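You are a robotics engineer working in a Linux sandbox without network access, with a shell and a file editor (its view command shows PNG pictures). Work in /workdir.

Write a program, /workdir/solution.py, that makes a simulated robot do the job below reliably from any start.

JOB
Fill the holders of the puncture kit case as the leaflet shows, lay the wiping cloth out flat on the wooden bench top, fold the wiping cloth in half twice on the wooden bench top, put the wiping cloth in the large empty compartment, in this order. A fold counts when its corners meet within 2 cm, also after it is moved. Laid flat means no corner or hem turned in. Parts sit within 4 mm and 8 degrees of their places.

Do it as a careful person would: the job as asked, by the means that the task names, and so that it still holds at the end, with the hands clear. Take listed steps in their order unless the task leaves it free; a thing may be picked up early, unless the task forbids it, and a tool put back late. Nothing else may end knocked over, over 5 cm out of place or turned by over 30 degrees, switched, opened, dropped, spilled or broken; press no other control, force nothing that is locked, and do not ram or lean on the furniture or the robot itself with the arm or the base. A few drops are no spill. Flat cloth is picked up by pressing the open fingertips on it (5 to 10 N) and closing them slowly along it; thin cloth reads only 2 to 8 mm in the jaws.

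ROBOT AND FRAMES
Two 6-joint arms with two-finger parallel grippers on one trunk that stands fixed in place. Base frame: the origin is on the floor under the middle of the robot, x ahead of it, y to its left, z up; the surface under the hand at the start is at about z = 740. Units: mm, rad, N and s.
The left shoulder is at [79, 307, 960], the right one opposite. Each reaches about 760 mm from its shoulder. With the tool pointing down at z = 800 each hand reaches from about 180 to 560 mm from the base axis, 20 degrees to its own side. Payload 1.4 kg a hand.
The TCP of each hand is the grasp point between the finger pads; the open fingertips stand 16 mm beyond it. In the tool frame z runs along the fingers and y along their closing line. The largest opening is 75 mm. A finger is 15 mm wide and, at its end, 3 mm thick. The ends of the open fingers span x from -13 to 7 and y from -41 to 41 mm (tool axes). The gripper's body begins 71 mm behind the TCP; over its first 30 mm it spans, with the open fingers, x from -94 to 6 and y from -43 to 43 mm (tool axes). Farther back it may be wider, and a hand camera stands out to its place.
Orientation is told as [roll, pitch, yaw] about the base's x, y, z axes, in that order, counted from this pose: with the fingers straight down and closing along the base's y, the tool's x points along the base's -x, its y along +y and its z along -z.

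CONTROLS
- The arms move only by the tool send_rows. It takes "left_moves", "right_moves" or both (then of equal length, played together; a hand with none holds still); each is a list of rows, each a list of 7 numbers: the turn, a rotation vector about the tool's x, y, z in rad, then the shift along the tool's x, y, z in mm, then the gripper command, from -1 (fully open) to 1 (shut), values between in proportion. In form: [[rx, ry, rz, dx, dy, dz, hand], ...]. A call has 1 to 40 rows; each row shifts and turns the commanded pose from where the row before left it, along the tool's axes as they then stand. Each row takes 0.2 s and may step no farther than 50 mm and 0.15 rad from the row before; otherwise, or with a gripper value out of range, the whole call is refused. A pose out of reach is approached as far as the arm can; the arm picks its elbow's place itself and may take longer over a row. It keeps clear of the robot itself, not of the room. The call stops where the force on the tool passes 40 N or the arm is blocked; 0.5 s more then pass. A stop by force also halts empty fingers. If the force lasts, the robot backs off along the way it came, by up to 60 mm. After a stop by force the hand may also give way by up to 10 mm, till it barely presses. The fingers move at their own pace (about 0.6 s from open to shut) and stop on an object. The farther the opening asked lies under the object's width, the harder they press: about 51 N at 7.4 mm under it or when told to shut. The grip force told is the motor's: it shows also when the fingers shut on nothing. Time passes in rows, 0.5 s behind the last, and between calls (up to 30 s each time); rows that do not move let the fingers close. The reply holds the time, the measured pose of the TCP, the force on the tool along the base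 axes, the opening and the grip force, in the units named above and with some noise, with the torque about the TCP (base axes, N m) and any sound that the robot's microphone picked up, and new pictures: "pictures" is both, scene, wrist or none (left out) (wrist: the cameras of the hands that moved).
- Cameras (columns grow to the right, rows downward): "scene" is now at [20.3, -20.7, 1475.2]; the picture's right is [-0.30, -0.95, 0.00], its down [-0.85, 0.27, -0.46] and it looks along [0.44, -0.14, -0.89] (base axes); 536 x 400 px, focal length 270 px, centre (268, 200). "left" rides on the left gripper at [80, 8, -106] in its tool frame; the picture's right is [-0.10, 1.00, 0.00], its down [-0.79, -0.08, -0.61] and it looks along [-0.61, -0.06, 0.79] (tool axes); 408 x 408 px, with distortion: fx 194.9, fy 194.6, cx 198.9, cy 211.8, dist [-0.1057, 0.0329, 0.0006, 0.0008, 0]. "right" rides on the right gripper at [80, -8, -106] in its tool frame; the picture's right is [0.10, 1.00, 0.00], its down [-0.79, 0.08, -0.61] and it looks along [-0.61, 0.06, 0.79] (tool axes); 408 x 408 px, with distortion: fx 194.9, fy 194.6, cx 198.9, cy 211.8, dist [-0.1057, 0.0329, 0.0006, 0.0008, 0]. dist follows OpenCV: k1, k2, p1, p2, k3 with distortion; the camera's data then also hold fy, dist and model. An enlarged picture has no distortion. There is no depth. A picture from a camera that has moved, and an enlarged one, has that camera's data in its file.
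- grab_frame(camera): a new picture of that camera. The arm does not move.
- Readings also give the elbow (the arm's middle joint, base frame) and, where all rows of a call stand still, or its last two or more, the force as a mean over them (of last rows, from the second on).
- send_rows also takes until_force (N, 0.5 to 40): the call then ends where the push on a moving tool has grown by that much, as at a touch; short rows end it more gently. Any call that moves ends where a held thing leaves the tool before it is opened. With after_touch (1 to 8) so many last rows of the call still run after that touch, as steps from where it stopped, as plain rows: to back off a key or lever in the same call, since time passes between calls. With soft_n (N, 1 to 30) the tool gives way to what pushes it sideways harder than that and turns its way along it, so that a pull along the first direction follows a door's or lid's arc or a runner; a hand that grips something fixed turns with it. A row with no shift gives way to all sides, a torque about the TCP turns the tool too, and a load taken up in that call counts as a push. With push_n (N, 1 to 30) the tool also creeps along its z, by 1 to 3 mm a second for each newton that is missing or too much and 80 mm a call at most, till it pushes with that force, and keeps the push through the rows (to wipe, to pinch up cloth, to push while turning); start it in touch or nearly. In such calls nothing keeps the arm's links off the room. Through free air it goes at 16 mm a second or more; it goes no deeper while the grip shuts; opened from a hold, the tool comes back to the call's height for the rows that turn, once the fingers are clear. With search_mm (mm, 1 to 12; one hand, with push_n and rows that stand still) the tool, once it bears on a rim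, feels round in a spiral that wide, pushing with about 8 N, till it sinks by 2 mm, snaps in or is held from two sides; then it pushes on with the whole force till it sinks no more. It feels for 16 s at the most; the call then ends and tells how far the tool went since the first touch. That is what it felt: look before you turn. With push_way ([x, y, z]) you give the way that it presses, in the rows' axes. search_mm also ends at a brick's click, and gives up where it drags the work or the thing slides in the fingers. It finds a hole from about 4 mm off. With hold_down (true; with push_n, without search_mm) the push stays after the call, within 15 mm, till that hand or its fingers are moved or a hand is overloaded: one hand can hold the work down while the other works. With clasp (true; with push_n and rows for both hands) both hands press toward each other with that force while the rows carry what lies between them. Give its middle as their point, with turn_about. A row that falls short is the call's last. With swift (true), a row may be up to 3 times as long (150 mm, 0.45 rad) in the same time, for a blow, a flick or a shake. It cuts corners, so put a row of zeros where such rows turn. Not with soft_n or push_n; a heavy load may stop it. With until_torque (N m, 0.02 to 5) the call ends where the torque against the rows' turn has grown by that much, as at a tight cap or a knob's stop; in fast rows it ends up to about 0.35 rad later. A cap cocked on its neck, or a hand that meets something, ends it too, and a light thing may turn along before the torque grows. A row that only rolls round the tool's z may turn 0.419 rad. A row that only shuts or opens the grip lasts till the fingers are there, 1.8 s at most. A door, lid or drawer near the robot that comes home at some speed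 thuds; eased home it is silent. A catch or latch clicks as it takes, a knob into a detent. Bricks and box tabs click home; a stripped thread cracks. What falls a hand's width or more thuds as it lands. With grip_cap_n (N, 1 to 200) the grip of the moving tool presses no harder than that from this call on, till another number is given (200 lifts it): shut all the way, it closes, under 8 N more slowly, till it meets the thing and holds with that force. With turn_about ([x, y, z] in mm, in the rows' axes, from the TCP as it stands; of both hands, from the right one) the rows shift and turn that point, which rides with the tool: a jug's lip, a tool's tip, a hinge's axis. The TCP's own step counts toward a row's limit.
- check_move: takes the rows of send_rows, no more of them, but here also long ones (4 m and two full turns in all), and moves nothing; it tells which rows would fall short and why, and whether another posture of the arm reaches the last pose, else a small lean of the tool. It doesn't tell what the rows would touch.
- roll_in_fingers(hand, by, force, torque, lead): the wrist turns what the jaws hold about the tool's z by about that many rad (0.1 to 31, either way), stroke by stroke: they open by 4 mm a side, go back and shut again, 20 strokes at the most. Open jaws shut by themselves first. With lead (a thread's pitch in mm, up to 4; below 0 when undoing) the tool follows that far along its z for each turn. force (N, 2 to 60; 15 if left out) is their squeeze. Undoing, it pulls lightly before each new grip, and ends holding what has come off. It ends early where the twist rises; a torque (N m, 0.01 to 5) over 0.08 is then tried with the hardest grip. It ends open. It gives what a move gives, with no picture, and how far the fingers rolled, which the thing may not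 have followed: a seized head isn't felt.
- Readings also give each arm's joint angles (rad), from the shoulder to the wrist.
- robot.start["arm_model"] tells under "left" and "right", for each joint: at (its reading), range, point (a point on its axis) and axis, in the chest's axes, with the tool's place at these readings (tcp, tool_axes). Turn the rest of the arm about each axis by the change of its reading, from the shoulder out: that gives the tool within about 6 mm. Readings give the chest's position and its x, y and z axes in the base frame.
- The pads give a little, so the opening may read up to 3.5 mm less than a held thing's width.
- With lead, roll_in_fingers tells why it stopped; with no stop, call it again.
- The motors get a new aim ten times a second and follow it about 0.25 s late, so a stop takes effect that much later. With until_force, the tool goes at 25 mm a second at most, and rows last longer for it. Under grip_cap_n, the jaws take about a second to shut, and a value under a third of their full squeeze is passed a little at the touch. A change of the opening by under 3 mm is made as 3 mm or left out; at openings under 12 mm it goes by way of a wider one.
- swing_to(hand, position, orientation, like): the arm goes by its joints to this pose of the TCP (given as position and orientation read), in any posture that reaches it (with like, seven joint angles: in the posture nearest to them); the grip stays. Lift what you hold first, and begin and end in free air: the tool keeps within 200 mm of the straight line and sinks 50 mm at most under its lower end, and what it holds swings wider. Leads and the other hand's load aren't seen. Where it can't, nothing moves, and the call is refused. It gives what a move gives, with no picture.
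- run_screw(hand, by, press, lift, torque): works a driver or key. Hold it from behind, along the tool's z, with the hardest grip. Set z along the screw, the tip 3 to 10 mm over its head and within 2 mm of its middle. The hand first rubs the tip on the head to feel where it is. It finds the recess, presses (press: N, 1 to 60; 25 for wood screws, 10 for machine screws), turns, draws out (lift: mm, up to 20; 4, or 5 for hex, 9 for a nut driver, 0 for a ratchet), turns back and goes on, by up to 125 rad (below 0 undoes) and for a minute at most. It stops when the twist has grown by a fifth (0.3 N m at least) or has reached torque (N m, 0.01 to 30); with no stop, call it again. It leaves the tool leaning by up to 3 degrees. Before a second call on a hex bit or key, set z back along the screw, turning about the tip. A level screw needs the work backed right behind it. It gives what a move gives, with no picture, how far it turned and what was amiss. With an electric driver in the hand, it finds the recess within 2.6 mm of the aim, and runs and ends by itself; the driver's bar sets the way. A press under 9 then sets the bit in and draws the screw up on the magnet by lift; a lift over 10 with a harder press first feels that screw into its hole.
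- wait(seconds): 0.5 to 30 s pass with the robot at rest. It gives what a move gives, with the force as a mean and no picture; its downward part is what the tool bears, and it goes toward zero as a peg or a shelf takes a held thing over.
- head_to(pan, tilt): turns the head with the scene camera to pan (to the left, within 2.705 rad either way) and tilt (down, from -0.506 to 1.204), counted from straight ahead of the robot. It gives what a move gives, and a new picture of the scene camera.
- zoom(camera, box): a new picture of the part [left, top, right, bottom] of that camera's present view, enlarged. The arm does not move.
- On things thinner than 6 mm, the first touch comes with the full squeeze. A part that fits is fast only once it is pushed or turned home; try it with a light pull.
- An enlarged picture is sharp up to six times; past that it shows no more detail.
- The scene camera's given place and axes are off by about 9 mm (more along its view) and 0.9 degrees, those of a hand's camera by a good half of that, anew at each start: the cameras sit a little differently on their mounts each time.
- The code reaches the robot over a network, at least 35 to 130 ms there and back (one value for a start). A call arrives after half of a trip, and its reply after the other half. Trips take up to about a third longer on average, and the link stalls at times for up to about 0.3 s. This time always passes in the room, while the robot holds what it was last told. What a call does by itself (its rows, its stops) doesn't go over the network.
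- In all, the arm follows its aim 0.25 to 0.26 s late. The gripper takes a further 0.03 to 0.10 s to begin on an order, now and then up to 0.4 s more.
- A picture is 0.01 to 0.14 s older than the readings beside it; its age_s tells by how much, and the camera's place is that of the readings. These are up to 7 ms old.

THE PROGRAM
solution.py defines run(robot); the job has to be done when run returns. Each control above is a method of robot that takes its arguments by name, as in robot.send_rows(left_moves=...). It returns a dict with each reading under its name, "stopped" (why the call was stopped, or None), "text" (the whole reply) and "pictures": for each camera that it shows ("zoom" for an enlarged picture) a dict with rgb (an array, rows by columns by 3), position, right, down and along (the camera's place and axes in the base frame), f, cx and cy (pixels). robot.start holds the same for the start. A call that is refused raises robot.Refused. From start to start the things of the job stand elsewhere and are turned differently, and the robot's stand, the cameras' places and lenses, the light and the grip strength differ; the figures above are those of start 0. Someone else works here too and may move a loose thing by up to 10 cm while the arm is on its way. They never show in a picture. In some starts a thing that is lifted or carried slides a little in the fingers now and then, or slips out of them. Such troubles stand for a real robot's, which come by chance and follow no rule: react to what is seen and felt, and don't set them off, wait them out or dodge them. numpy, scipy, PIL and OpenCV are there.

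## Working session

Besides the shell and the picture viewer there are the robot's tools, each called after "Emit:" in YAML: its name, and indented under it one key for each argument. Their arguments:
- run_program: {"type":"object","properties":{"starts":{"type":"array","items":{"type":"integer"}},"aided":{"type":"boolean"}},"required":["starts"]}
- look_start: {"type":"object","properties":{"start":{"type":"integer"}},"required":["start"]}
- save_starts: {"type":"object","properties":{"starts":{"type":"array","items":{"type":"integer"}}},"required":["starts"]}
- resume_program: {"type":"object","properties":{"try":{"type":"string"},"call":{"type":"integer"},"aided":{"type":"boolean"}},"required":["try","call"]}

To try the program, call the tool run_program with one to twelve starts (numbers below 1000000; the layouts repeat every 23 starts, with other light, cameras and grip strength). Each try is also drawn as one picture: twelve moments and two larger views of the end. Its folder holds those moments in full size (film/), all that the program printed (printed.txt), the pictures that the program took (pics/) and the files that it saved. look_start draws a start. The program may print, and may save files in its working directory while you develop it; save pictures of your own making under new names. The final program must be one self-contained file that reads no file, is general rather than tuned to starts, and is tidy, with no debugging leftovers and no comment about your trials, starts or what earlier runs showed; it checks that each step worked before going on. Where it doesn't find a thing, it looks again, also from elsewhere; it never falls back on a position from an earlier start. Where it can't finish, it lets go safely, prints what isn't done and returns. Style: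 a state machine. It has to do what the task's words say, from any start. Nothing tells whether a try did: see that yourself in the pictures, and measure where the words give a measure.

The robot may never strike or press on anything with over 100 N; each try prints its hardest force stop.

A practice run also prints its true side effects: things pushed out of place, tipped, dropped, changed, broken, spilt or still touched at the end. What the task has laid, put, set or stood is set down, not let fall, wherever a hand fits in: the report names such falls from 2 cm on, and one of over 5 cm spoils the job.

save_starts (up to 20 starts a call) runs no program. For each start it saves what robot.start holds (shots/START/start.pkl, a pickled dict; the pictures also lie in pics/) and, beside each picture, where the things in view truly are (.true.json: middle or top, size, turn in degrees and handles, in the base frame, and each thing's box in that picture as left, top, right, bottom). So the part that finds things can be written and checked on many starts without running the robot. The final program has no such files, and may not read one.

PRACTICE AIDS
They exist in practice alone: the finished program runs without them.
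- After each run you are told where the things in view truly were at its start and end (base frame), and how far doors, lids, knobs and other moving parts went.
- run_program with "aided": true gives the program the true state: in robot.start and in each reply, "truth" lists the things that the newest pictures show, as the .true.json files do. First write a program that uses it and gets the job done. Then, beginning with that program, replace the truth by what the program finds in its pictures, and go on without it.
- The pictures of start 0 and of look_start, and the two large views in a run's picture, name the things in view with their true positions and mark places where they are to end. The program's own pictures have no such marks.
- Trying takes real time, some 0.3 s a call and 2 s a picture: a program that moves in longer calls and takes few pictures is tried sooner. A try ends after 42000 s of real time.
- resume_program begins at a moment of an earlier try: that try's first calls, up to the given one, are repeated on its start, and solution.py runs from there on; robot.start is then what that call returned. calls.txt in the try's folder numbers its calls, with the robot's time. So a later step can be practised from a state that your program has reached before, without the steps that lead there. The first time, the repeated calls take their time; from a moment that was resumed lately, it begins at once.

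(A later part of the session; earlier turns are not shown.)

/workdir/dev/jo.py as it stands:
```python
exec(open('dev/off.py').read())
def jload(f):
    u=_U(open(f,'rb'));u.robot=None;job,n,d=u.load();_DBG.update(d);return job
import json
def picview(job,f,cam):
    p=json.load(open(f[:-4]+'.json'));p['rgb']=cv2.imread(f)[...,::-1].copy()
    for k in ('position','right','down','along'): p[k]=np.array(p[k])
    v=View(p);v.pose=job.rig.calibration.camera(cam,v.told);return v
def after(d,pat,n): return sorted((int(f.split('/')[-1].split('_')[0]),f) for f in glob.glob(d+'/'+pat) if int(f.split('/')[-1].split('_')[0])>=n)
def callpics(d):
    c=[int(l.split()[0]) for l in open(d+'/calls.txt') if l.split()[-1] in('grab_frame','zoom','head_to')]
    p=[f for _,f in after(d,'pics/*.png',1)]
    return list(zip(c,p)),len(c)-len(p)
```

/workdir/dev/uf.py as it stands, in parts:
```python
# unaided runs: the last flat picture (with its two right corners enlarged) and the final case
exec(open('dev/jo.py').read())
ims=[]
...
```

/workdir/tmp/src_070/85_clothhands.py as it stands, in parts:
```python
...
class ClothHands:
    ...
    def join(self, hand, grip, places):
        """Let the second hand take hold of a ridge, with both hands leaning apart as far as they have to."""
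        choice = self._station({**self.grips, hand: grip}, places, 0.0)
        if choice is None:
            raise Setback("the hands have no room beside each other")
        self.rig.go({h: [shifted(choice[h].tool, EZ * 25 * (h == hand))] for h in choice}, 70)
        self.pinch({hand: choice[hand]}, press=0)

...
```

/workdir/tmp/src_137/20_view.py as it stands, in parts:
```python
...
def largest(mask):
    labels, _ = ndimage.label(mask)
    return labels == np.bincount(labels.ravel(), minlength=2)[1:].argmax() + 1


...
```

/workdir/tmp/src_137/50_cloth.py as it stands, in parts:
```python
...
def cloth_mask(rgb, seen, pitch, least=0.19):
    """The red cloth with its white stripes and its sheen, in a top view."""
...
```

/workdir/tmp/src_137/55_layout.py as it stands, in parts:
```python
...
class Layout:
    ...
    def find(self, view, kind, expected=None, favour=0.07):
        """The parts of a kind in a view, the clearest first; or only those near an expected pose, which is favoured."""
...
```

View /workdir/tmp/m.png

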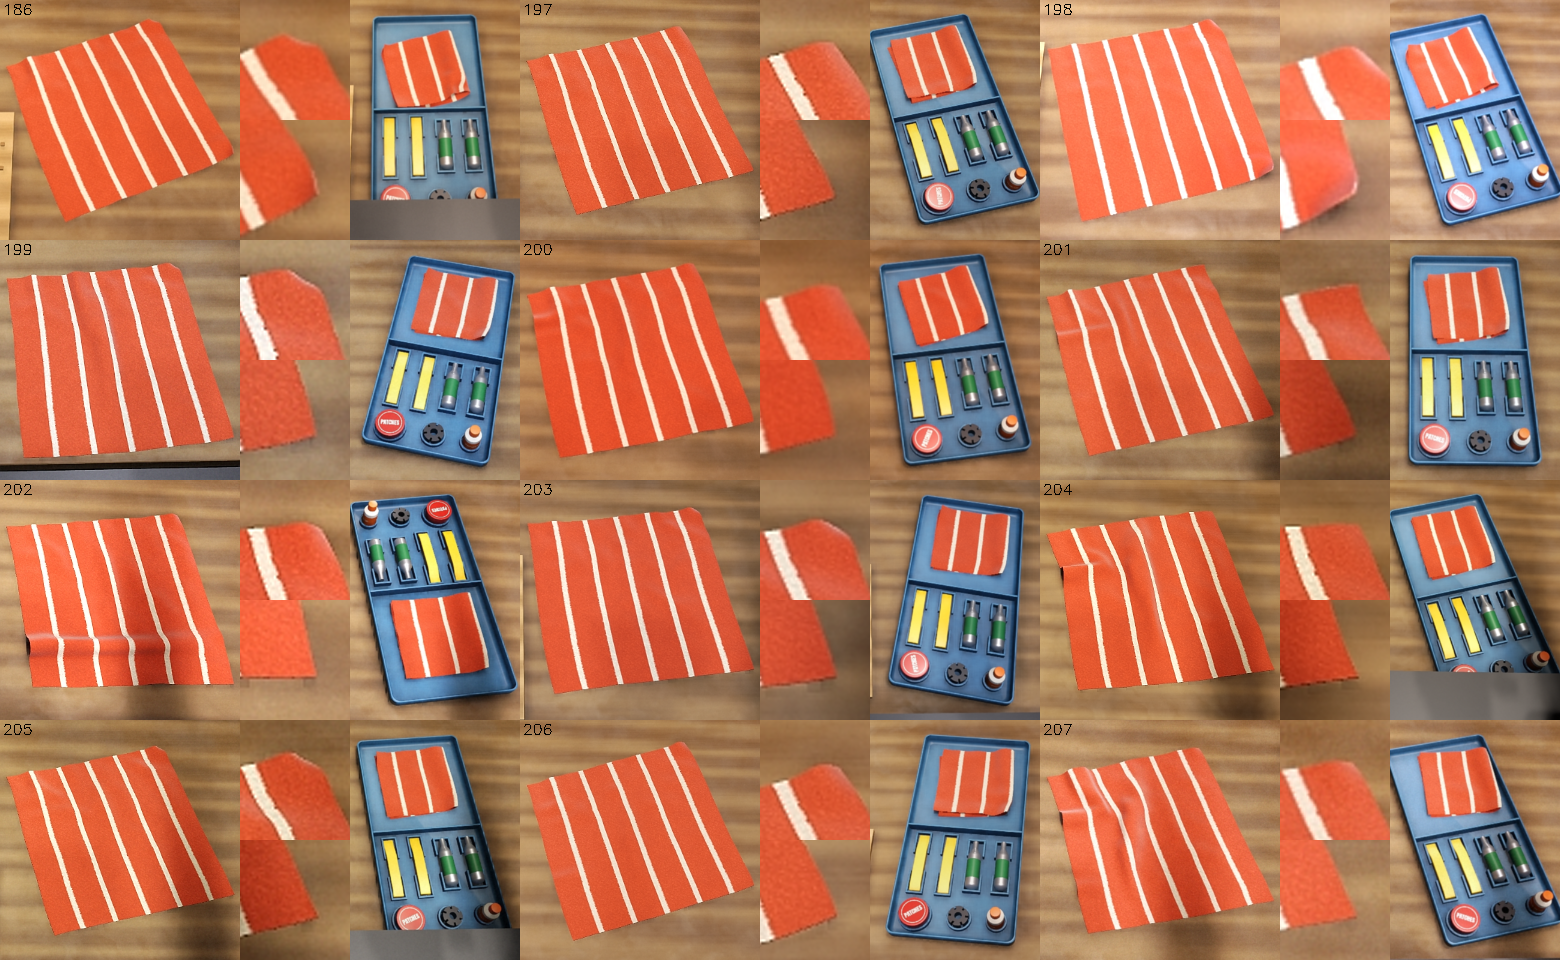

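```bash
cd /workdir && cat src/50_cloth.py; cat dev/off.py
```

```text
# ----------------------------------------------------------------------------- the cloth

CLOTH_SIDE = 276.0
# The right, far, left and near side after one fold and after two, and how far they may be off.
FOLDED_SIDES = (((134, 278, 141, 268), (17, 19, 14, 26)), ((145, 137, 144, 138), (16, 16, 16, 17)))


def cloth_mask(rgb, seen, pitch, least=0.19):
    """The red cloth with its white stripes and its sheen, in a top view."""
    redness, warmth = hues(rgb)
    red = morph((redness > least + 0.8 * np.maximum(warmth, 0.1)) & seen, cv2.MORPH_OPEN, 1)
    if not red.any():
        return red
    red &= rgb[..., 0] > 0.3 * np.median(rgb[red, 0])
    sheen = (redness > 0.08 + 1.1 * np.abs(warmth)) & (rgb[..., 0] > 0.8 * np.median(rgb[red, 0]))
    glare = (redness > 0.06 + 0.9 * np.abs(warmth)) & (rgb[..., 0] > 240)
    red |= seen & (sheen & morph(red, cv2.MORPH_DILATE, 16 / pitch) | morph(glare, cv2.MORPH_OPEN, 2))
    return ndimage.binary_fill_holes(morph(red, cv2.MORPH_CLOSE, 9 / pitch))


def spot_cloth(view):
    """The points of the bench that the cloth covers in a wide view, or None."""
    pitch = 4.0
    grid = level_grid((500, -100), 720, pitch, BENCH_Z)
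    pixels = view.project(grid)
    seen = view.shows(pixels) & (np.abs(grid[..., 0] - 500) < 400)
    mask = morph(cloth_mask(sample(view.rgb, pixels), seen, pitch, 0.09), cv2.MORPH_CLOSE, 16 / pitch)
    mask = largest(morph(mask, cv2.MORPH_OPEN, 24 / pitch))
    return grid[mask] if mask.sum() * pitch ** 2 > 6000 else None


class Hem:
    """The stretch of the cloth's outline from one corner to another, anticlockwise."""

    def __init__(self, cloth, first, last):
        count = len(cloth.outline)
        self.points = cloth.outline[(first + np.arange((last - first) % count + 1)) % count]
        self.ends = self.points[[0, -1]]
        self.middle = self.ends.mean(0)
        self.length = np.linalg.norm(self.ends[1] - self.ends[0])
        self.along = unit(self.ends[1] - self.ends[0])
        self.outward = np.cross(self.along, EZ)
        self.sag = np.abs((self.points - self.middle) @ self.outward).max()
        self.corners, self.turns, self.cloth = (first, last), cloth.turns[[first, last]], cloth

    @cached_property
    def flaws(self):
        """About zero for a whole, straight hem between sharp corners."""
        return (abs(self.length - CLOTH_SIDE + 4) / 30 + self.sag / 20 + 6 * self.slant
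                + np.maximum(1.35 - self.turns, 0).sum() * 1.5)

    @property
    def slant(self):
        """How far the stripes beside it are from running along or across it, as they do at a true hem."""
        points, grain = self.cloth.grain
        beside = (points - self.middle) @ self.outward > -55
        return abs(np.angle(grain[beside].sum() * np.exp(-4j * heading(self.along)))) / 4

    @property
    def line(self):
        """The straight line through its middle stretch, as (a, b, c) with a x + b y + c = 0."""
        parts = np.array_split(self.points, 8)
        first, last = (at_height(np.concatenate(part).mean(0), 1) for part in (parts[1:4], parts[4:7]))
        return np.cross(first, last)

    def end_for(self, hand):
        """The corner on a hand's side, and how far the hem is askew there."""
        sense = 1 if self.along[1] * SIDE[hand] < 0 else -1
        points = self.points[::sense][:46]
        return points[0], wrap(heading(sense * (points[-1] - points[len(points) // 6])) - heading(self.along))


class ClothMap:
    """The cloth as seen from above, on a grid of millimetres."""

    def __init__(self, view, centre, half=300, z=BENCH_Z + 2):
        self.view = view
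        self.grid = level_grid(np.round(centre[:2]), half, 1.0, z)
        pixels = view.project(self.grid)
        self.seen = view.shows(pixels)
        self.rgb = sample(view.smooth, pixels)
        self.red = cloth_mask(self.rgb, self.seen, 1.0)
        self.mask = largest(self.red)
        self.points = self.grid[self.mask]
        self.area = len(self.points)

    @cached_property
    def outline(self):
        """Points a millimetre apart, anticlockwise."""
        cells = cv2.findContours(self.mask.astype(np.uint8), cv2.RETR_EXTERNAL, cv2.CHAIN_APPROX_NONE)[0][0][:, 0]
        ring = ndimage.gaussian_filter1d(self.grid[cells[:, 1], cells[:, 0]], 1.5, axis=0, mode="wrap")
        run = np.r_[0, np.cumsum(np.linalg.norm(np.diff(ring, axis=0), axis=1))]
        return np.stack([np.interp(np.arange(run[-1]), run, ring[:, k]) for k in range(3)], 1)

    @cached_property
    def turns(self):
        ahead = np.roll(self.outline, -22, axis=0) - self.outline
        return wrap(heading(ahead.T) - heading(np.roll(ahead, 22, axis=0).T))

    @cached_property
    def corners(self):
        """Places along the outline where it turns sharply."""
        highest = ndimage.maximum_filter1d(self.turns, 51, mode="wrap")
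        return np.nonzero((self.turns == highest) & (self.turns > 0.5))[0]

    @cached_property
    def depth(self):
        """How far each cell lies inside the outline; negative outside."""
        return ndimage.distance_transform_edt(self.mask) - ndimage.distance_transform_edt(~self.mask)

    @cached_property
    def grain(self):
        """Points inside the cloth, and the edges of its stripes there as complex numbers of four times their angle."""
        inside = self.depth > 6
        slopes = np.gradient(ndimage.gaussian_filter(self.rgb[..., 1] / (self.rgb[..., 0] + 1), 1.5))
        slope = (slopes[0] + 1j * slopes[1])[inside]
        return self.grid[inside], np.abs(slope) ** 2 * np.exp(4j * np.angle(slope))

    def _at(self, field, points):
        return sample(field.astype(np.float32), (points - self.grid[0, 0])[..., 1::-1])

    def depth_at(self, points):
        return self._at(self.depth, points)

    def halfway(self, point, way):
        """The middle of a line across the flat cloth. The length that it lacks lies in waves, told by their sheen."""
        line = point + np.outer(np.arange(-180, 180), way)
        line = line[self.depth_at(line) > 0]
        redness = self._at(ndimage.gaussian_filter(hues(self.rgb)[0], 2), line)
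        waves = ((redness / np.median(redness) - 1) ** 2 + 1e-4) * (self.depth_at(line) > 6)
        run = np.cumsum(1 + max(CLOTH_SIDE - len(line), 0) * waves / waves.sum())
        return line[np.searchsorted(run, run[-1] / 2)]

    def hold_near(self, point, outward, depth, around=16):
        """The nearest place for a fingertip that has so much cloth ahead of it and some on all sides."""
        near = self.points[np.linalg.norm(self.points - point, axis=1) < depth + around + 32]
        lack = np.maximum(around - self.depth_at(near), 0) + np.maximum(-self.depth_at(near + outward * depth), 0)
        return near[(np.linalg.norm(near - point, axis=1) + 5 * lack).argmin()]

    def hems(self):
        return [Hem(self, first, last) for first in self.corners for last in self.corners if first != last]

    @cached_property
    def sides(self):
        """The four sides of a roughly rectangular outline."""
        yaw = np.radians(cv2.minAreaRect(self.outline[:, :2].astype(np.float32))[2])
        tips = [(self.outline @ (rot(EZ * (yaw + np.pi * (0.25 + k / 2))) @ EX)).argmax() for k in range(5)]
        return [Hem(self, first, last) for first, last in zip(tips, tips[1:])]

    def side_facing(self, direction):
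        return max(self.sides, key=lambda side: side.outward @ direction)

    @property
    def unevenness(self):
        """Under one where the cloth lies flat with no corner or hem turned in."""
        return max((1 - self.area / CLOTH_SIDE ** 2) / 0.045,
                   *((CLOTH_SIDE - side.length) / 18 for side in self.sides),
                   *(side.sag / 9 for side in self.sides),
                   *((1.5 - side.turns[0]) / 0.42 for side in self.sides))

    @cached_property
    def box(self):
        """Where the lines of the sides meet: near right, far right, far left and near left."""
        first = self.sides.index(self.side_facing(-EX))
        lines = [side.line for side in (self.sides * 3)[first:first + 5]]
        return np.array([at_height(point / point[2], self.grid[0, 0, 2]) for point in map(np.cross, lines, lines[1:])])

    @property
    def folds(self):
        """How often it is neatly folded in half, judged by its outline: once, twice, or else 0."""
        lengths = np.linalg.norm(self.box - np.roll(self.box, -1, 0), axis=1)
        once, twice = (np.abs((lengths - size) / leeway).max() for size, leeway in FOLDED_SIDES)
        trace("CLOTH", "sides %d %d %d %d" % tuple(lengths))
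        ragged = abs(cv2.contourArea(self.box[:, :2].astype(np.float32)) / self.area - 1) > 0.06
        return 0 if ragged else 1 if once < 1 else 2 if twice < 1 else 0

    def shift_in(self, view, point, radius):
        """How far a point appears shifted in another view, judged by the outline around it; None if that is gone."""
        local = ClothMap(view, point, radius + 15, self.grid[0, 0, 2])
        edge = (local.red ^ morph(local.red, cv2.MORPH_ERODE, 1)) & ndimage.binary_erosion(local.seen, iterations=6)
        edge = local.grid[edge & (np.linalg.norm(local.grid - point, axis=-1) < radius)]
        if len(edge) < 20:
            return None
        edge = edge[::len(edge) // 200 + 1]
        shifts = level_grid((0, 0), 20, 2.0, 0.0).reshape(-1, 3)
        misses = np.minimum(np.abs(self.depth_at(edge[None] - shifts[:, None]) - 1), 5.0).mean(1)
        fit = np.r_[shifts[(misses + 0.05 * np.linalg.norm(shifts, axis=1)).argmin(), :2], 0, 0]
        modes = np.array(np.broadcast_arrays(EX, EY, np.cross(EZ, edge - point), edge - point))
        prior = np.diag(np.array([5, 5, 0.02, 0.03]) ** -2.0) * len(edge) / 4
        for _ in range(8):
            moved = edge - np.tensordot(fit, modes, 1)
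            errors = self.depth_at(moved) - 1
            inward = sum(np.outer(self.depth_at(moved + 6 * e) - self.depth_at(moved - 6 * e), e) / 12
                         for e in (EX, EY))
            slopes, weights = (modes * inward).sum(-1), 1 / (1 + (errors / 2) ** 2)
            fit += np.linalg.solve(slopes * weights @ slopes.T + prior, slopes * weights @ errors - prior @ fit)
        trace("shift_in", fit * [1, 1, 57, 100], np.median(np.abs(errors)))
        return at_height(fit, 0) if np.median(np.abs(errors)) < 2.5 + 250 / radius else None
exec(open('/workdir/dev/lib.py').read())
class R(Rig):
    def __init__(s,st):
        s.calibration=Calibration.__new__(Calibration);s.calibration.__dict__.update(st['cal']);s.jaws=dict(st['jaws'])
def work(f):
    st=pickle.load(open(glob.glob(f)[0],'rb'));w=ClothWork.__new__(ClothWork);w.rig=R(st);w.hands=ClothHands(w.rig);w.y=st['yc'];w.folding_place=np.array([375,min(w.y+43,-40),740.]);return w
def vload(f):
    rgb,P,fo,ce,c,off=pickle.load(open(glob.glob(f)[0],'rb'))
    v=View(dict(rgb=rgb,position=P[:3,3],right=P[:3,0],down=P[:3,1],along=P[:3,2],f=np.ravel(fo)[0],cx=ce[0],cy=ce[1]));v.centre=ce;v.focal=fo
    k=apply(off,c[0]['own_corners']) if c else None
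    return v,k,ClothMap(v,spot_cloth(v).mean(0))
```

```bash
cd /workdir && cat dev/e11.py; cat dev/build.sh; cat dev/k.py
```

```text
def run(robot):
    import io,base64
    V.update(VARIANT(robot));trace('V',V);robot=Spy(robot)
    try:
        if robot.start['clock']>1 and not V.get('fresh'):
            def ld(b):
                u=_U(io.BytesIO(base64.b64decode(b)));u.robot=robot;return u.load()
            job,n,d=min(map(ld,_JOB),key=lambda j:abs(j[2]['clock']-robot.start['clock'])+np.abs(np.subtract(j[0].rig.last['right_position'],robot.start['right_position'])).sum()*5);_DBG.update(d);assert abs(d['clock']-robot.start['clock'])<5,'stale';job.rig.last=robot.wait(seconds=0.5)
            if 'main' in globals(): main(job)
            else: job.run(getattr(job,V.get('state',n)))
        else:
            job=Job(robot)
            if V.get('nofill'): Filler.choose=lambda s:False
            if V.get('fresh'): job.filler.seated=set(job.filler.empty());job.filler.attempts.update(job.filler.seated)
            if V.get('fresh'):
                sc=Bench.sight_case
                def masked(s,cam,view,turn=0.02,least=0.26,slant=SLANT): return sc(s,cam,view,turn,min(least,0.33),slant)
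                Bench.sight_case=masked
            job.run()
    except SystemExit: pass
    except Exception as e:
        import traceback;print('CRASH',repr(e),[(f.name,f.lineno) for f in traceback.extract_tb(e.__traceback__)])
    finally:
        print(' '*2500)
#!/bin/bash
# usage: build.sh [experiment.py]  (debug build)
cd /workdir; cat src/*.py dev/debug.py $@ > solution.py; python3 -m py_compile solution.py
# compact cloth log
import sys,re
for d in sys.argv[1:]:
    out=[];last=None
    for l in open(d+'/printed.txt'):
        m=re.match(r'\[(\d+) \d+s\] (.*)',l.strip())
        if l.startswith(('CRASH','Not done','The kit')): out.append(l.strip()[:300])
        if not m: continue
        n,t=m.groups()
        if t.startswith('SETBACK'): out.append(n+' !'+t[8:70])
        elif t.startswith('STATE') and t[6:] in('fold_once','fold_twice','stow','reopen'): out.append('\n  @'+n+t[5:])
        elif t.startswith('stroke'): out.append('S'+t[7]+'/'.join(t.split()[2:4]))
        elif t.startswith('pinch') and not 1.6<float(t.split()[-1])<3: out.append('w'+t.split()[-1])
        elif t.startswith('CLOTH'):
            t=t[6:];m=re.match(r'(\d+) u (\S+)',t)
            if m:
                if (m[1],m[2])!=last: out.append('[%s %sk u%s]'%(n,m[1],m[2]) if int(m[1])>60 else '[%s %sk]'%(n,m[1]))
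                last=m[1],m[2]
            elif t.startswith('lay '): out.append('L')
            elif t.startswith(('hang','laid','gripped','smooth','stretch')): pass
            else: out.append(t)
    print(d.split('start')[1]+':',' '.join(out))
```

```bash
cd /workdir && grep -n "def trace_cloth" -A16 dev/debug.py; grep -n "def tc" -A14 dev/debug.py; for d in runs/136_start* runs/124_start*; do python3 dev/k.py $d | head -1 | cut -c1-330; done
```

```text
40:def trace_cloth(m):
41-    k=_tc();c=thing('wiping cloth')
42-    trace('CLOTH',m.area//1000,'u',round(m.unevenness,1),'' if k is None else '%.2f top %d '%(c[0]['lies_open'],c[0]['top_z']-740)+('|'.join('%d %d %d'%tuple(p) for p in k-[0,0,740]) if m.area>66000 else ''))
43-    if V.get('fold') and k is not None and m.area<60000: trace('CLOTH',gaps(k))
44-    snap('top',m.rgb[::-1,::-1][110:-110,110:-110])
45-    v=m.view;dump('v',(v.rgb.astype(np.uint8),v.pose,v.focal,v.centre,c,_DBG.get('off')))
46-def trace_map(m,p):
47-    im=m.rgb.copy();q=(p-m.grid[0,0]).astype(int);cv2.circle(im,(int(q[1]),int(q[0])),3,(0,255,0),1);snap('map',im[::-1,::-1])
48-def trace_hand(rig,h,T=None):
49-    if V.get('mid') and rig.jaws[h]>35 and T is not None:
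50-        v=rig.look(h);k=_tc();t=apply(rig.at(h),TIPS);dump('press',(v.rgb.astype(np.uint8),v.pose,v.focal,v.centre,k,t));trace('CLOTH',h[0]+'(%d %d %d)'%tuple(np.round(t-apply(T,TIPS))))
51-    if V.get('pics'): snap('hand',rig.zoom(h,[120,140,280,300]).rgb)
52-def trace_hang(rig):
53-    if _tc() is None: return
54-    rig.robot.grab_frame(camera='right')
55-    if V.get('pics'):
56-        for h in HANDS:
99:def tc(rig,tag,cam='right'):
100-    if _tc() is None: return
101-    rig.robot.grab_frame(camera=cam);trace('CLOTH',tag,gaps(_tc()))
102-def gaps(k):
103-    D=np.linalg.norm(k[:,None]-k,axis=2)
104-    if D.max()<150: return 'gap %d '%D.max()+'|'.join('%d %d %d'%tuple(p) for p in np.round(k-[*k.mean(0)[:2],740]))
105-    o=np.argsort(k[:,1]);return 'pairs '+'|'.join('%d %d %d'%tuple(np.round(np.diff(p,axis=0)[0])) for p in (k[np.sort(o[:2])],k[np.sort(o[2:])]))
106-def trace_wide(rig,h):
107-    if V.get('pics'): snap('hand',rig.look(h).rgb)
108-def trace_views(rig,tag,h='right'):
109-    if _tc() is None: return
110-    v=rig.look(h);t=apply(rig.at(h),TIPS);s=rig.zoom_on(t+[50,-60,0],130)
111-    dump(tag,([(w.rgb.astype(np.uint8),w.pose,w.focal,w.centre,w.dist,w.clear>0) for w in (v,s)],_tc(),rig.at(h)))
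112-    trace('CLOTH',tag,gaps(_tc()))
113-def trace_swing(w,cloth,start):
162: 292 !the patch tin is not where it was seen [473 26k] Sl7/9 [487 47k] Sr9/9 [505 57k] Sr6/6 [521 59k] Sb2/2 [543 74k u1.2] 
163: [405 21k] Sl8/9 [419 57k] Sr9/9 [433 61k u6.4] Sr6/6 [447 61k u6.1] Sb2/2 [468 74k u1.3] Sl2/2 [482 75k u1.3] 
164: 392 !a move was stopped: right hand out of reach, approached as far 397 !a move was stopped: right hand out of reach, approached as far 402 !a move was stopped: right hand out of reach, approached as far 407 !a move was stopped: right hand out of reach, approached as far 412 !a move was stopped: right hand out of reach, app
167: [431 25k] Sl4/9 [445 46k] Sr9/9 [459 50k] Sr6/6 [474 59k] Sb2/2 [494 74k u0.7] 
170: [458 24k] Sr9/9 [472 60k] Sr6/6 [488 61k u6.5] Sb2/2 [512 74k u0.5] 
172: [409 23k] Sl8/9 [425 43k] Sr6/6 [443 56k] Sb2/2 [468 72k u2.3] Sb2/2 [489 74k u1.2] 
173: 135 !the tyre lever does not sit in its holder [471 23k] Sl6/9 [485 44k] Sr9/9 [499 49k] Sr6/6 [513 57k] Sb2/2 [535 74k u1.4] Sr2/2 [549 74k u1.3] 
175: 342 !a move was stopped: stopped in row 6 (left hand): the held thi [477 21k] Sl5/9 [491 39k] Sr9/9 [506 42k] Sr6/6 [519 59k] Sb2/2 [539 73k u1.4] Sb2/2 [560 74k u1.4] Sr2/2 [575 74k u1.3] 
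179: 451 !a move was stopped: stopped in row 2 (right hand): the held th [620 22k] Sr9/9 [635 39k] Sr6/6 [652 51k] Sb2/2 [672 65k u3.0] Sr2/2 [686 66k u3.0] Sb2/2 [706 67k u2.9] Sr2/2 [720 75k u0.6] 
181: 174 !a move was stopped: stopped in row 1 (right hand): the held th 245 !a move was stopped: stopped in row 7 (right hand): the held th [489 22k] Sr9/9 [504 44k] Sr6/6 [518 58k] Sb2/2 [540 73k u1.0] 
182: 174 !the tyre lever does not sit in its holder [503 20k] Sr9/9 [518 60k] Sr6/6 [532 61k u6.2] Sb2/2 [552 75k u1.2] 
183: 360 !a move was stopped: right hand out of reach, approached as far 365 !a move was stopped: right hand out of reach, approached as far 370 !a move was stopped: right hand out of reach, approached as far 375 !a move was stopped: right hand out of reach, approached as far 380 !a move was stopped: right hand out of reach, app
150: [58 23k] Sl6/9 [72 45k] Sr9/9 [86 48k] Sr6/6 [101 56k] Sb2/2 [123 74k u1.4] Sr2/2 [138 74k u1.2] 
152: [61 21k] Sl5/9 [75 40k] Sr9/9 [89 44k] Sr6/6 [106 58k] Sb2/2 [132 73k u1.7] Sb2/2 [157 74k u1.3] Sr2/2 [171 75k u1.1] 
153: [58 25k] Sl6/9 [73 49k] Sr9/9 [87 56k] Sr6/6 [103 61k u6.3] Sb2/2 [128 74k u1.4] Sr2/2 [142 75k u1.4] 
156: [58 21k] Sr9/9 [74 40k] Sr6/6 [88 49k] Sb2/2 [110 60k] Sb2/2 [133 62k u4.1] Sr2/2 [148 74k u0.8] 
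157: [58 24k] Sr9/9 [72 46k] Sr6/6 [89 58k] Sb2/2 [109 74k u1.4] Sr2/2 [123 75k u0.9] 
159: [58 20k] Sr9/9 [72 59k] Sr6/6 [86 62k u5.8] Sb2/2 [106 75k u1.1] 
161: [58 25k] Sr9/9 [72 44k] Sr6/6 [88 58k] Sb2/2 [113 73k u1.1] 
162: [58 26k] Sl7/9 [72 48k] Sr9/9 [86 52k] Sr6/6 [102 61k u6.5] Sb2/2 [122 73k u1.2] 
163: [58 21k] Sl8/9 [72 48k] Sr9/9 [86 51k] Sr6/6 [101 57k] Sb2/2 [122 75k u1.2] 
167: [58 25k] Sl4/9 [73 46k] Sr9/9 [90 49k] Sr6/6 [104 58k] Sb2/2 [124 74k u0.8] 
170: [58 24k] Sr9/9 [74 59k] Sr6/6 [88 60k] Sb2/2 [108 75k u0.6] 
172: [58 23k] Sl8/9 [73 48k] Sr9/9 [87 49k] Sr6/6 [102 58k] Sb2/2 [123 74k u1.3] Sl2/2 [138 75k u1.1] 
```

```bash
cd /workdir && cat > dev/us.py <<'E'
# unaided runs: every look of the spreading
exec(open('dev/jo.py').read())
rows=[];S=int(sys.argv[1])
def mask(im): return largest(cloth_mask(cv2.GaussianBlur(im[...,::-1].astype(np.float32),(0,0),.8),np.ones(im.shape[:2],bool),1.0))
for d in sys.argv[2:]:
    cp,dd=callpics(d);calls=[l.split() for l in open(d+'/calls.txt')];K={int(c[0]):c[-1] for c in calls}
    waits=[c for c in K if K[c]=='wait']
    z=[(c,p) for c,p in cp if 'zoom' in p and c<waits[-2] and K.get(c-2)=='head_to' and K.get(c+1)!='zoom' and c>100][:-1]
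    ims=[]
    for n,f in z[-7:]:
        im=cv2.imread(f);m=mask(im);y,x=np.nonzero(m);c=np.array([x.min()+x.max(),y.min()+y.max()])/2;r=max(np.ptp(x),np.ptp(y))*.53
        s=S/2/r;a=cv2.warpAffine(im,np.array([[s,0,S/2-s*c[0]],[0,s,S/2-s*c[1]]]),(S,S),flags=cv2.INTER_AREA)
        cv2.putText(a,d[-3:]+' %d'%n,(2,14),0,.45,(0,0,0));ims.append(a)
    rows.append(ims);print(d,len(z))
n=max(map(len,rows))
cv2.imwrite('tmp/m.png',np.vstack([np.hstack(r+[0*r[0]]*(n-len(r))) for r in rows]))
E
python3 dev/us.py 220 runs/138_start20{2,4,7} runs/137_start192
```

```text
runs/138_start202 10
runs/138_start204 4
runs/138_start207 4
runs/137_start192 5
```

View /workdir/tmp/m.png

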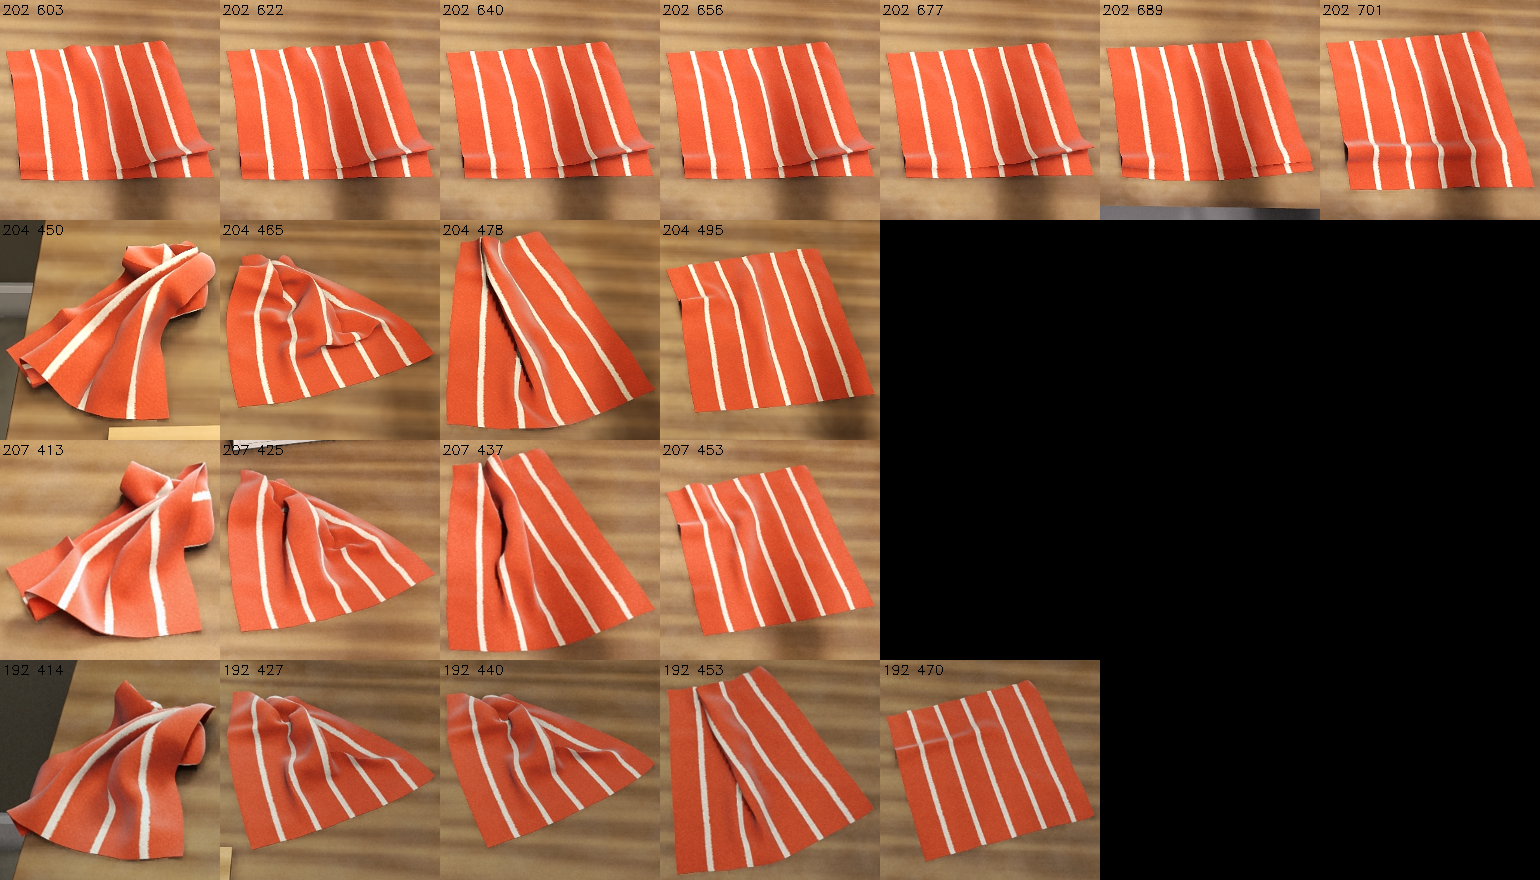

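```bash
cd /workdir && cat > dev/fl.py <<'E'
import glob,re,sys,numpy as np
R=[]
for d in sorted(glob.glob('runs/*_start*')):
    if not int(sys.argv[1])<=int(d[5:8])<=int(sys.argv[2]): continue
    try: t=open(d+'/printed.txt').read()
    except Exception: continue
    i=t.find('STATE fold_once')
    if i<0 or 'STATE make_room' not in t: continue
    m=re.findall(r'CLOTH (\d+) u (\S+) (\S+) top (\d+)',t[:i])
    if not m: continue
    s=int(d.split('start')[1]);R.append((s%23,d[5:8],s,[x for x in m if int(x[0])>68]))
for L in range(23):
    print(L,'; '.join('>'.join('%s/%s'%(x[2][2:] if x[2]<'1' else '100',x[3]) for x in r[3]) for r in R if r[0]==L))
a=np.array([[float(v) for v in r[3][-1]] for r in R]);print(len(a),np.percentile(a,[0,5,25,50,75,95,100],axis=0).T)
E
python3 dev/fl.py 90 140; python3 - <<'E'
import json,glob
f=sorted(glob.glob('/workdir/shots/0/pics/*scene*.true.json'))[0]
for t in (lambda j:j if isinstance(j,list) else j.get('things',j))(json.load(open(f))):
    if 'cloth' in str(t)[:80]: print(t)
E
```

```text
0 94/24>98/12; 93/26>98/8; 95/19>97/11; 98/12>96/15>98/11>99/9; 96/13; 97/12; 97/12; 97/14; 96/13; 95/16
1 95/22>99/13; 96/14>98/13>99/13>99/13; 97/13>99/14; 99/12>99/13; 98/12>99/12>98/11>98/11; 95/14>96/16>97/15; 98/13>99/13; 97/13>99/12>99/13; 98/12>99/12; 97/12; 98/12; 98/11
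2 96/18>99/12; 97/12>98/10>98/10; 93/24>99/12; 98/12>98/12>97/12>97/14; 98/12>98/12; 98/12>99/12; 93/25>98/12; 98/11>98/12; 98/13>99/13; 99/11; 99/12; 99/10>99/11; 98/11>99/12
3 97/13; 98/11; 97/15; 97/15
4 98/11; 98/10; 97/13; 98/10; 98/12
5 97/11>99/8; 95/20>99/7; 98/10; 98/10; 98/11; 98/11; 98/12
6 98/8; 97/20>97/14; 98/11; 97/13; 98/9
7 99/9; 98/12; 98/11; 92/29>98/10; 98/10; 99/8; 91/37>99/10
8 98/9>99/7; 97/12>99/7
9 99/9; 98/10; 95/23>98/10; 99/9; 97/17; 99/9; 99/8; 97/14; 98/10; 99/8; 98/12; 98/9
10 99/7; 99/7; 97/10; 99/7
11 92/23>98/8; 95/12>96/14>98/12; 98/12>98/13; 97/16>97/12>98/11>95/14>97/11>94/22>97/14; 95/19>98/12; 95/19>95/19>97/17; 98/9>99/9; 99/9>99/8; 98/11>99/7; 96/19>96/18>98/13>99/13; 95/18>98/11
12 99/9; 94/24>94/24>99/10>99/8; 91/29>98/10>99/8; 98/14>98/12; 98/9>98/10>99/9>98/9>99/10; 98/10>99/9; 98/12>98/11; 98/11>99/10; 98/11>99/10
13 98/8; 90/40>99/6; 99/7
14 91/21>94/16>95/15>95/16>96/25>97/24>93/17>97/18; 95/19>97/23>97/22; 93/17>97/15>98/12; 93/18>99/11>97/11>99/13>96/12; 95/17>97/18; 97/12>98/12>99/9; 97/12>98/12>99/10; 96/16>97/17>99/18; 96/14>97/12; 96/17>98/19>99/20
15 91/31>99/11>99/10; 99/11>99/10; 98/10>98/11>98/11; 98/10>98/10>98/10; 98/10>99/9; 98/10>99/10>98/10
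16 93/25>99/7; 99/9; 98/8
17 99/11; 96/14>97/14>97/17>98/14>97/14>97/12; 95/20>98/13; 98/14
18 100/7; 93/16; 98/14; 99/7; 98/18; 97/17>97/14; 98/16; 95/23>99/7; 99/7
19 97/12; 91/34>98/10; 98/11; 96/14>99/8>98/9>97/10; 98/11; 98/11; 98/11; 98/10; 98/11>99/9; 97/12>99/8; 97/14>97/9>99/8
20 96/20>98/8; 98/9; 96/20>98/7; 91/26>99/7; 98/13; 97/12; 97/13
21 99/8; 99/8; 99/9; 99/8; 99/8; 99/8; 99/9; 99/9
22 99/8; 98/13; 99/7>97/11>92/31>99/8; 99/9; 98/9
167 [[71.   73.   74.   74.   75.   75.   75.  ]
 [ 0.5   0.6   0.7   1.    1.2   1.4   1.7 ]
 [ 0.93  0.97  0.98  0.98  0.99  0.99  1.  ]
 [ 6.    7.    9.   11.   12.   16.   22.  ]]
{'name': 'wiping cloth', 'centre': [620.0, 58.0, 755.0], 'corners': [[523.0, 1.0, 743.0], [694.0, 2.0, 774.0], [595.0, 186.0, 741.0], [534.0, 153.0, 743.0]], 'top_z': 801.0, 'own_corners': [[685.0, 81.0, 741.0], [686.0, 8.0, 741.0], [523.0, 1.0, 743.0], [595.0, 186.0, 741.0]], 'lies_open': 0.31, 'box': [158, 132, 218, 187]}
```

```bash
cd /workdir && python3 - <<'E'
import glob,re,numpy as np,collections
T=collections.defaultdict(collections.Counter)
for d in sorted(glob.glob('runs/*_start*')):
    if not 90<=int(d[5:8])<=140: continue
    try: t=open(d+'/printed.txt').read()
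    except Exception: continue
    if 'STATE make_room' not in t: continue
    i=t.find('STATE fold_once')
    for x in re.findall(r'CLOTH (\d+) u (\S+) (\S+) top (\d+)',t[:i]):
        if float(x[2])>.9: T[x[2]][int(x[0])]+=1
for k in sorted(T): print(k,sorted(T[k].items()))
E
```

```text
0.91 [(68, 1), (69, 6)]
0.92 [(69, 2), (70, 2)]
0.93 [(70, 3), (71, 4), (72, 1)]
0.94 [(71, 4), (72, 1)]
0.95 [(71, 2), (72, 15), (73, 1)]
0.96 [(72, 4), (73, 13), (74, 1)]
0.97 [(73, 27), (74, 26)]
0.98 [(73, 3), (74, 78), (75, 22)]
0.99 [(73, 1), (74, 36), (75, 54)]
1.00 [(75, 1)]
```

```bash
cd /workdir && sed -i 's|CLOTH_SIDE \*\* 2) / 0.045,|CLOTH_SIDE ** 2) / 0.032,|' src/50_cloth.py && python3 dev/release.py && python3 dev/lint.py && diff solution.py tmp/solution_137.py; cp solution.py tmp/solution_139.py
```

```text
2893 lines
unused ['_', '__init__']
pinch unused set() missing {'PRESS'}
long 0 trailing []
1036c1036
<         return max((1 - self.area / CLOTH_SIDE ** 2) / 0.032,
---
>         return max((1 - self.area / CLOTH_SIDE ** 2) / 0.045,
```

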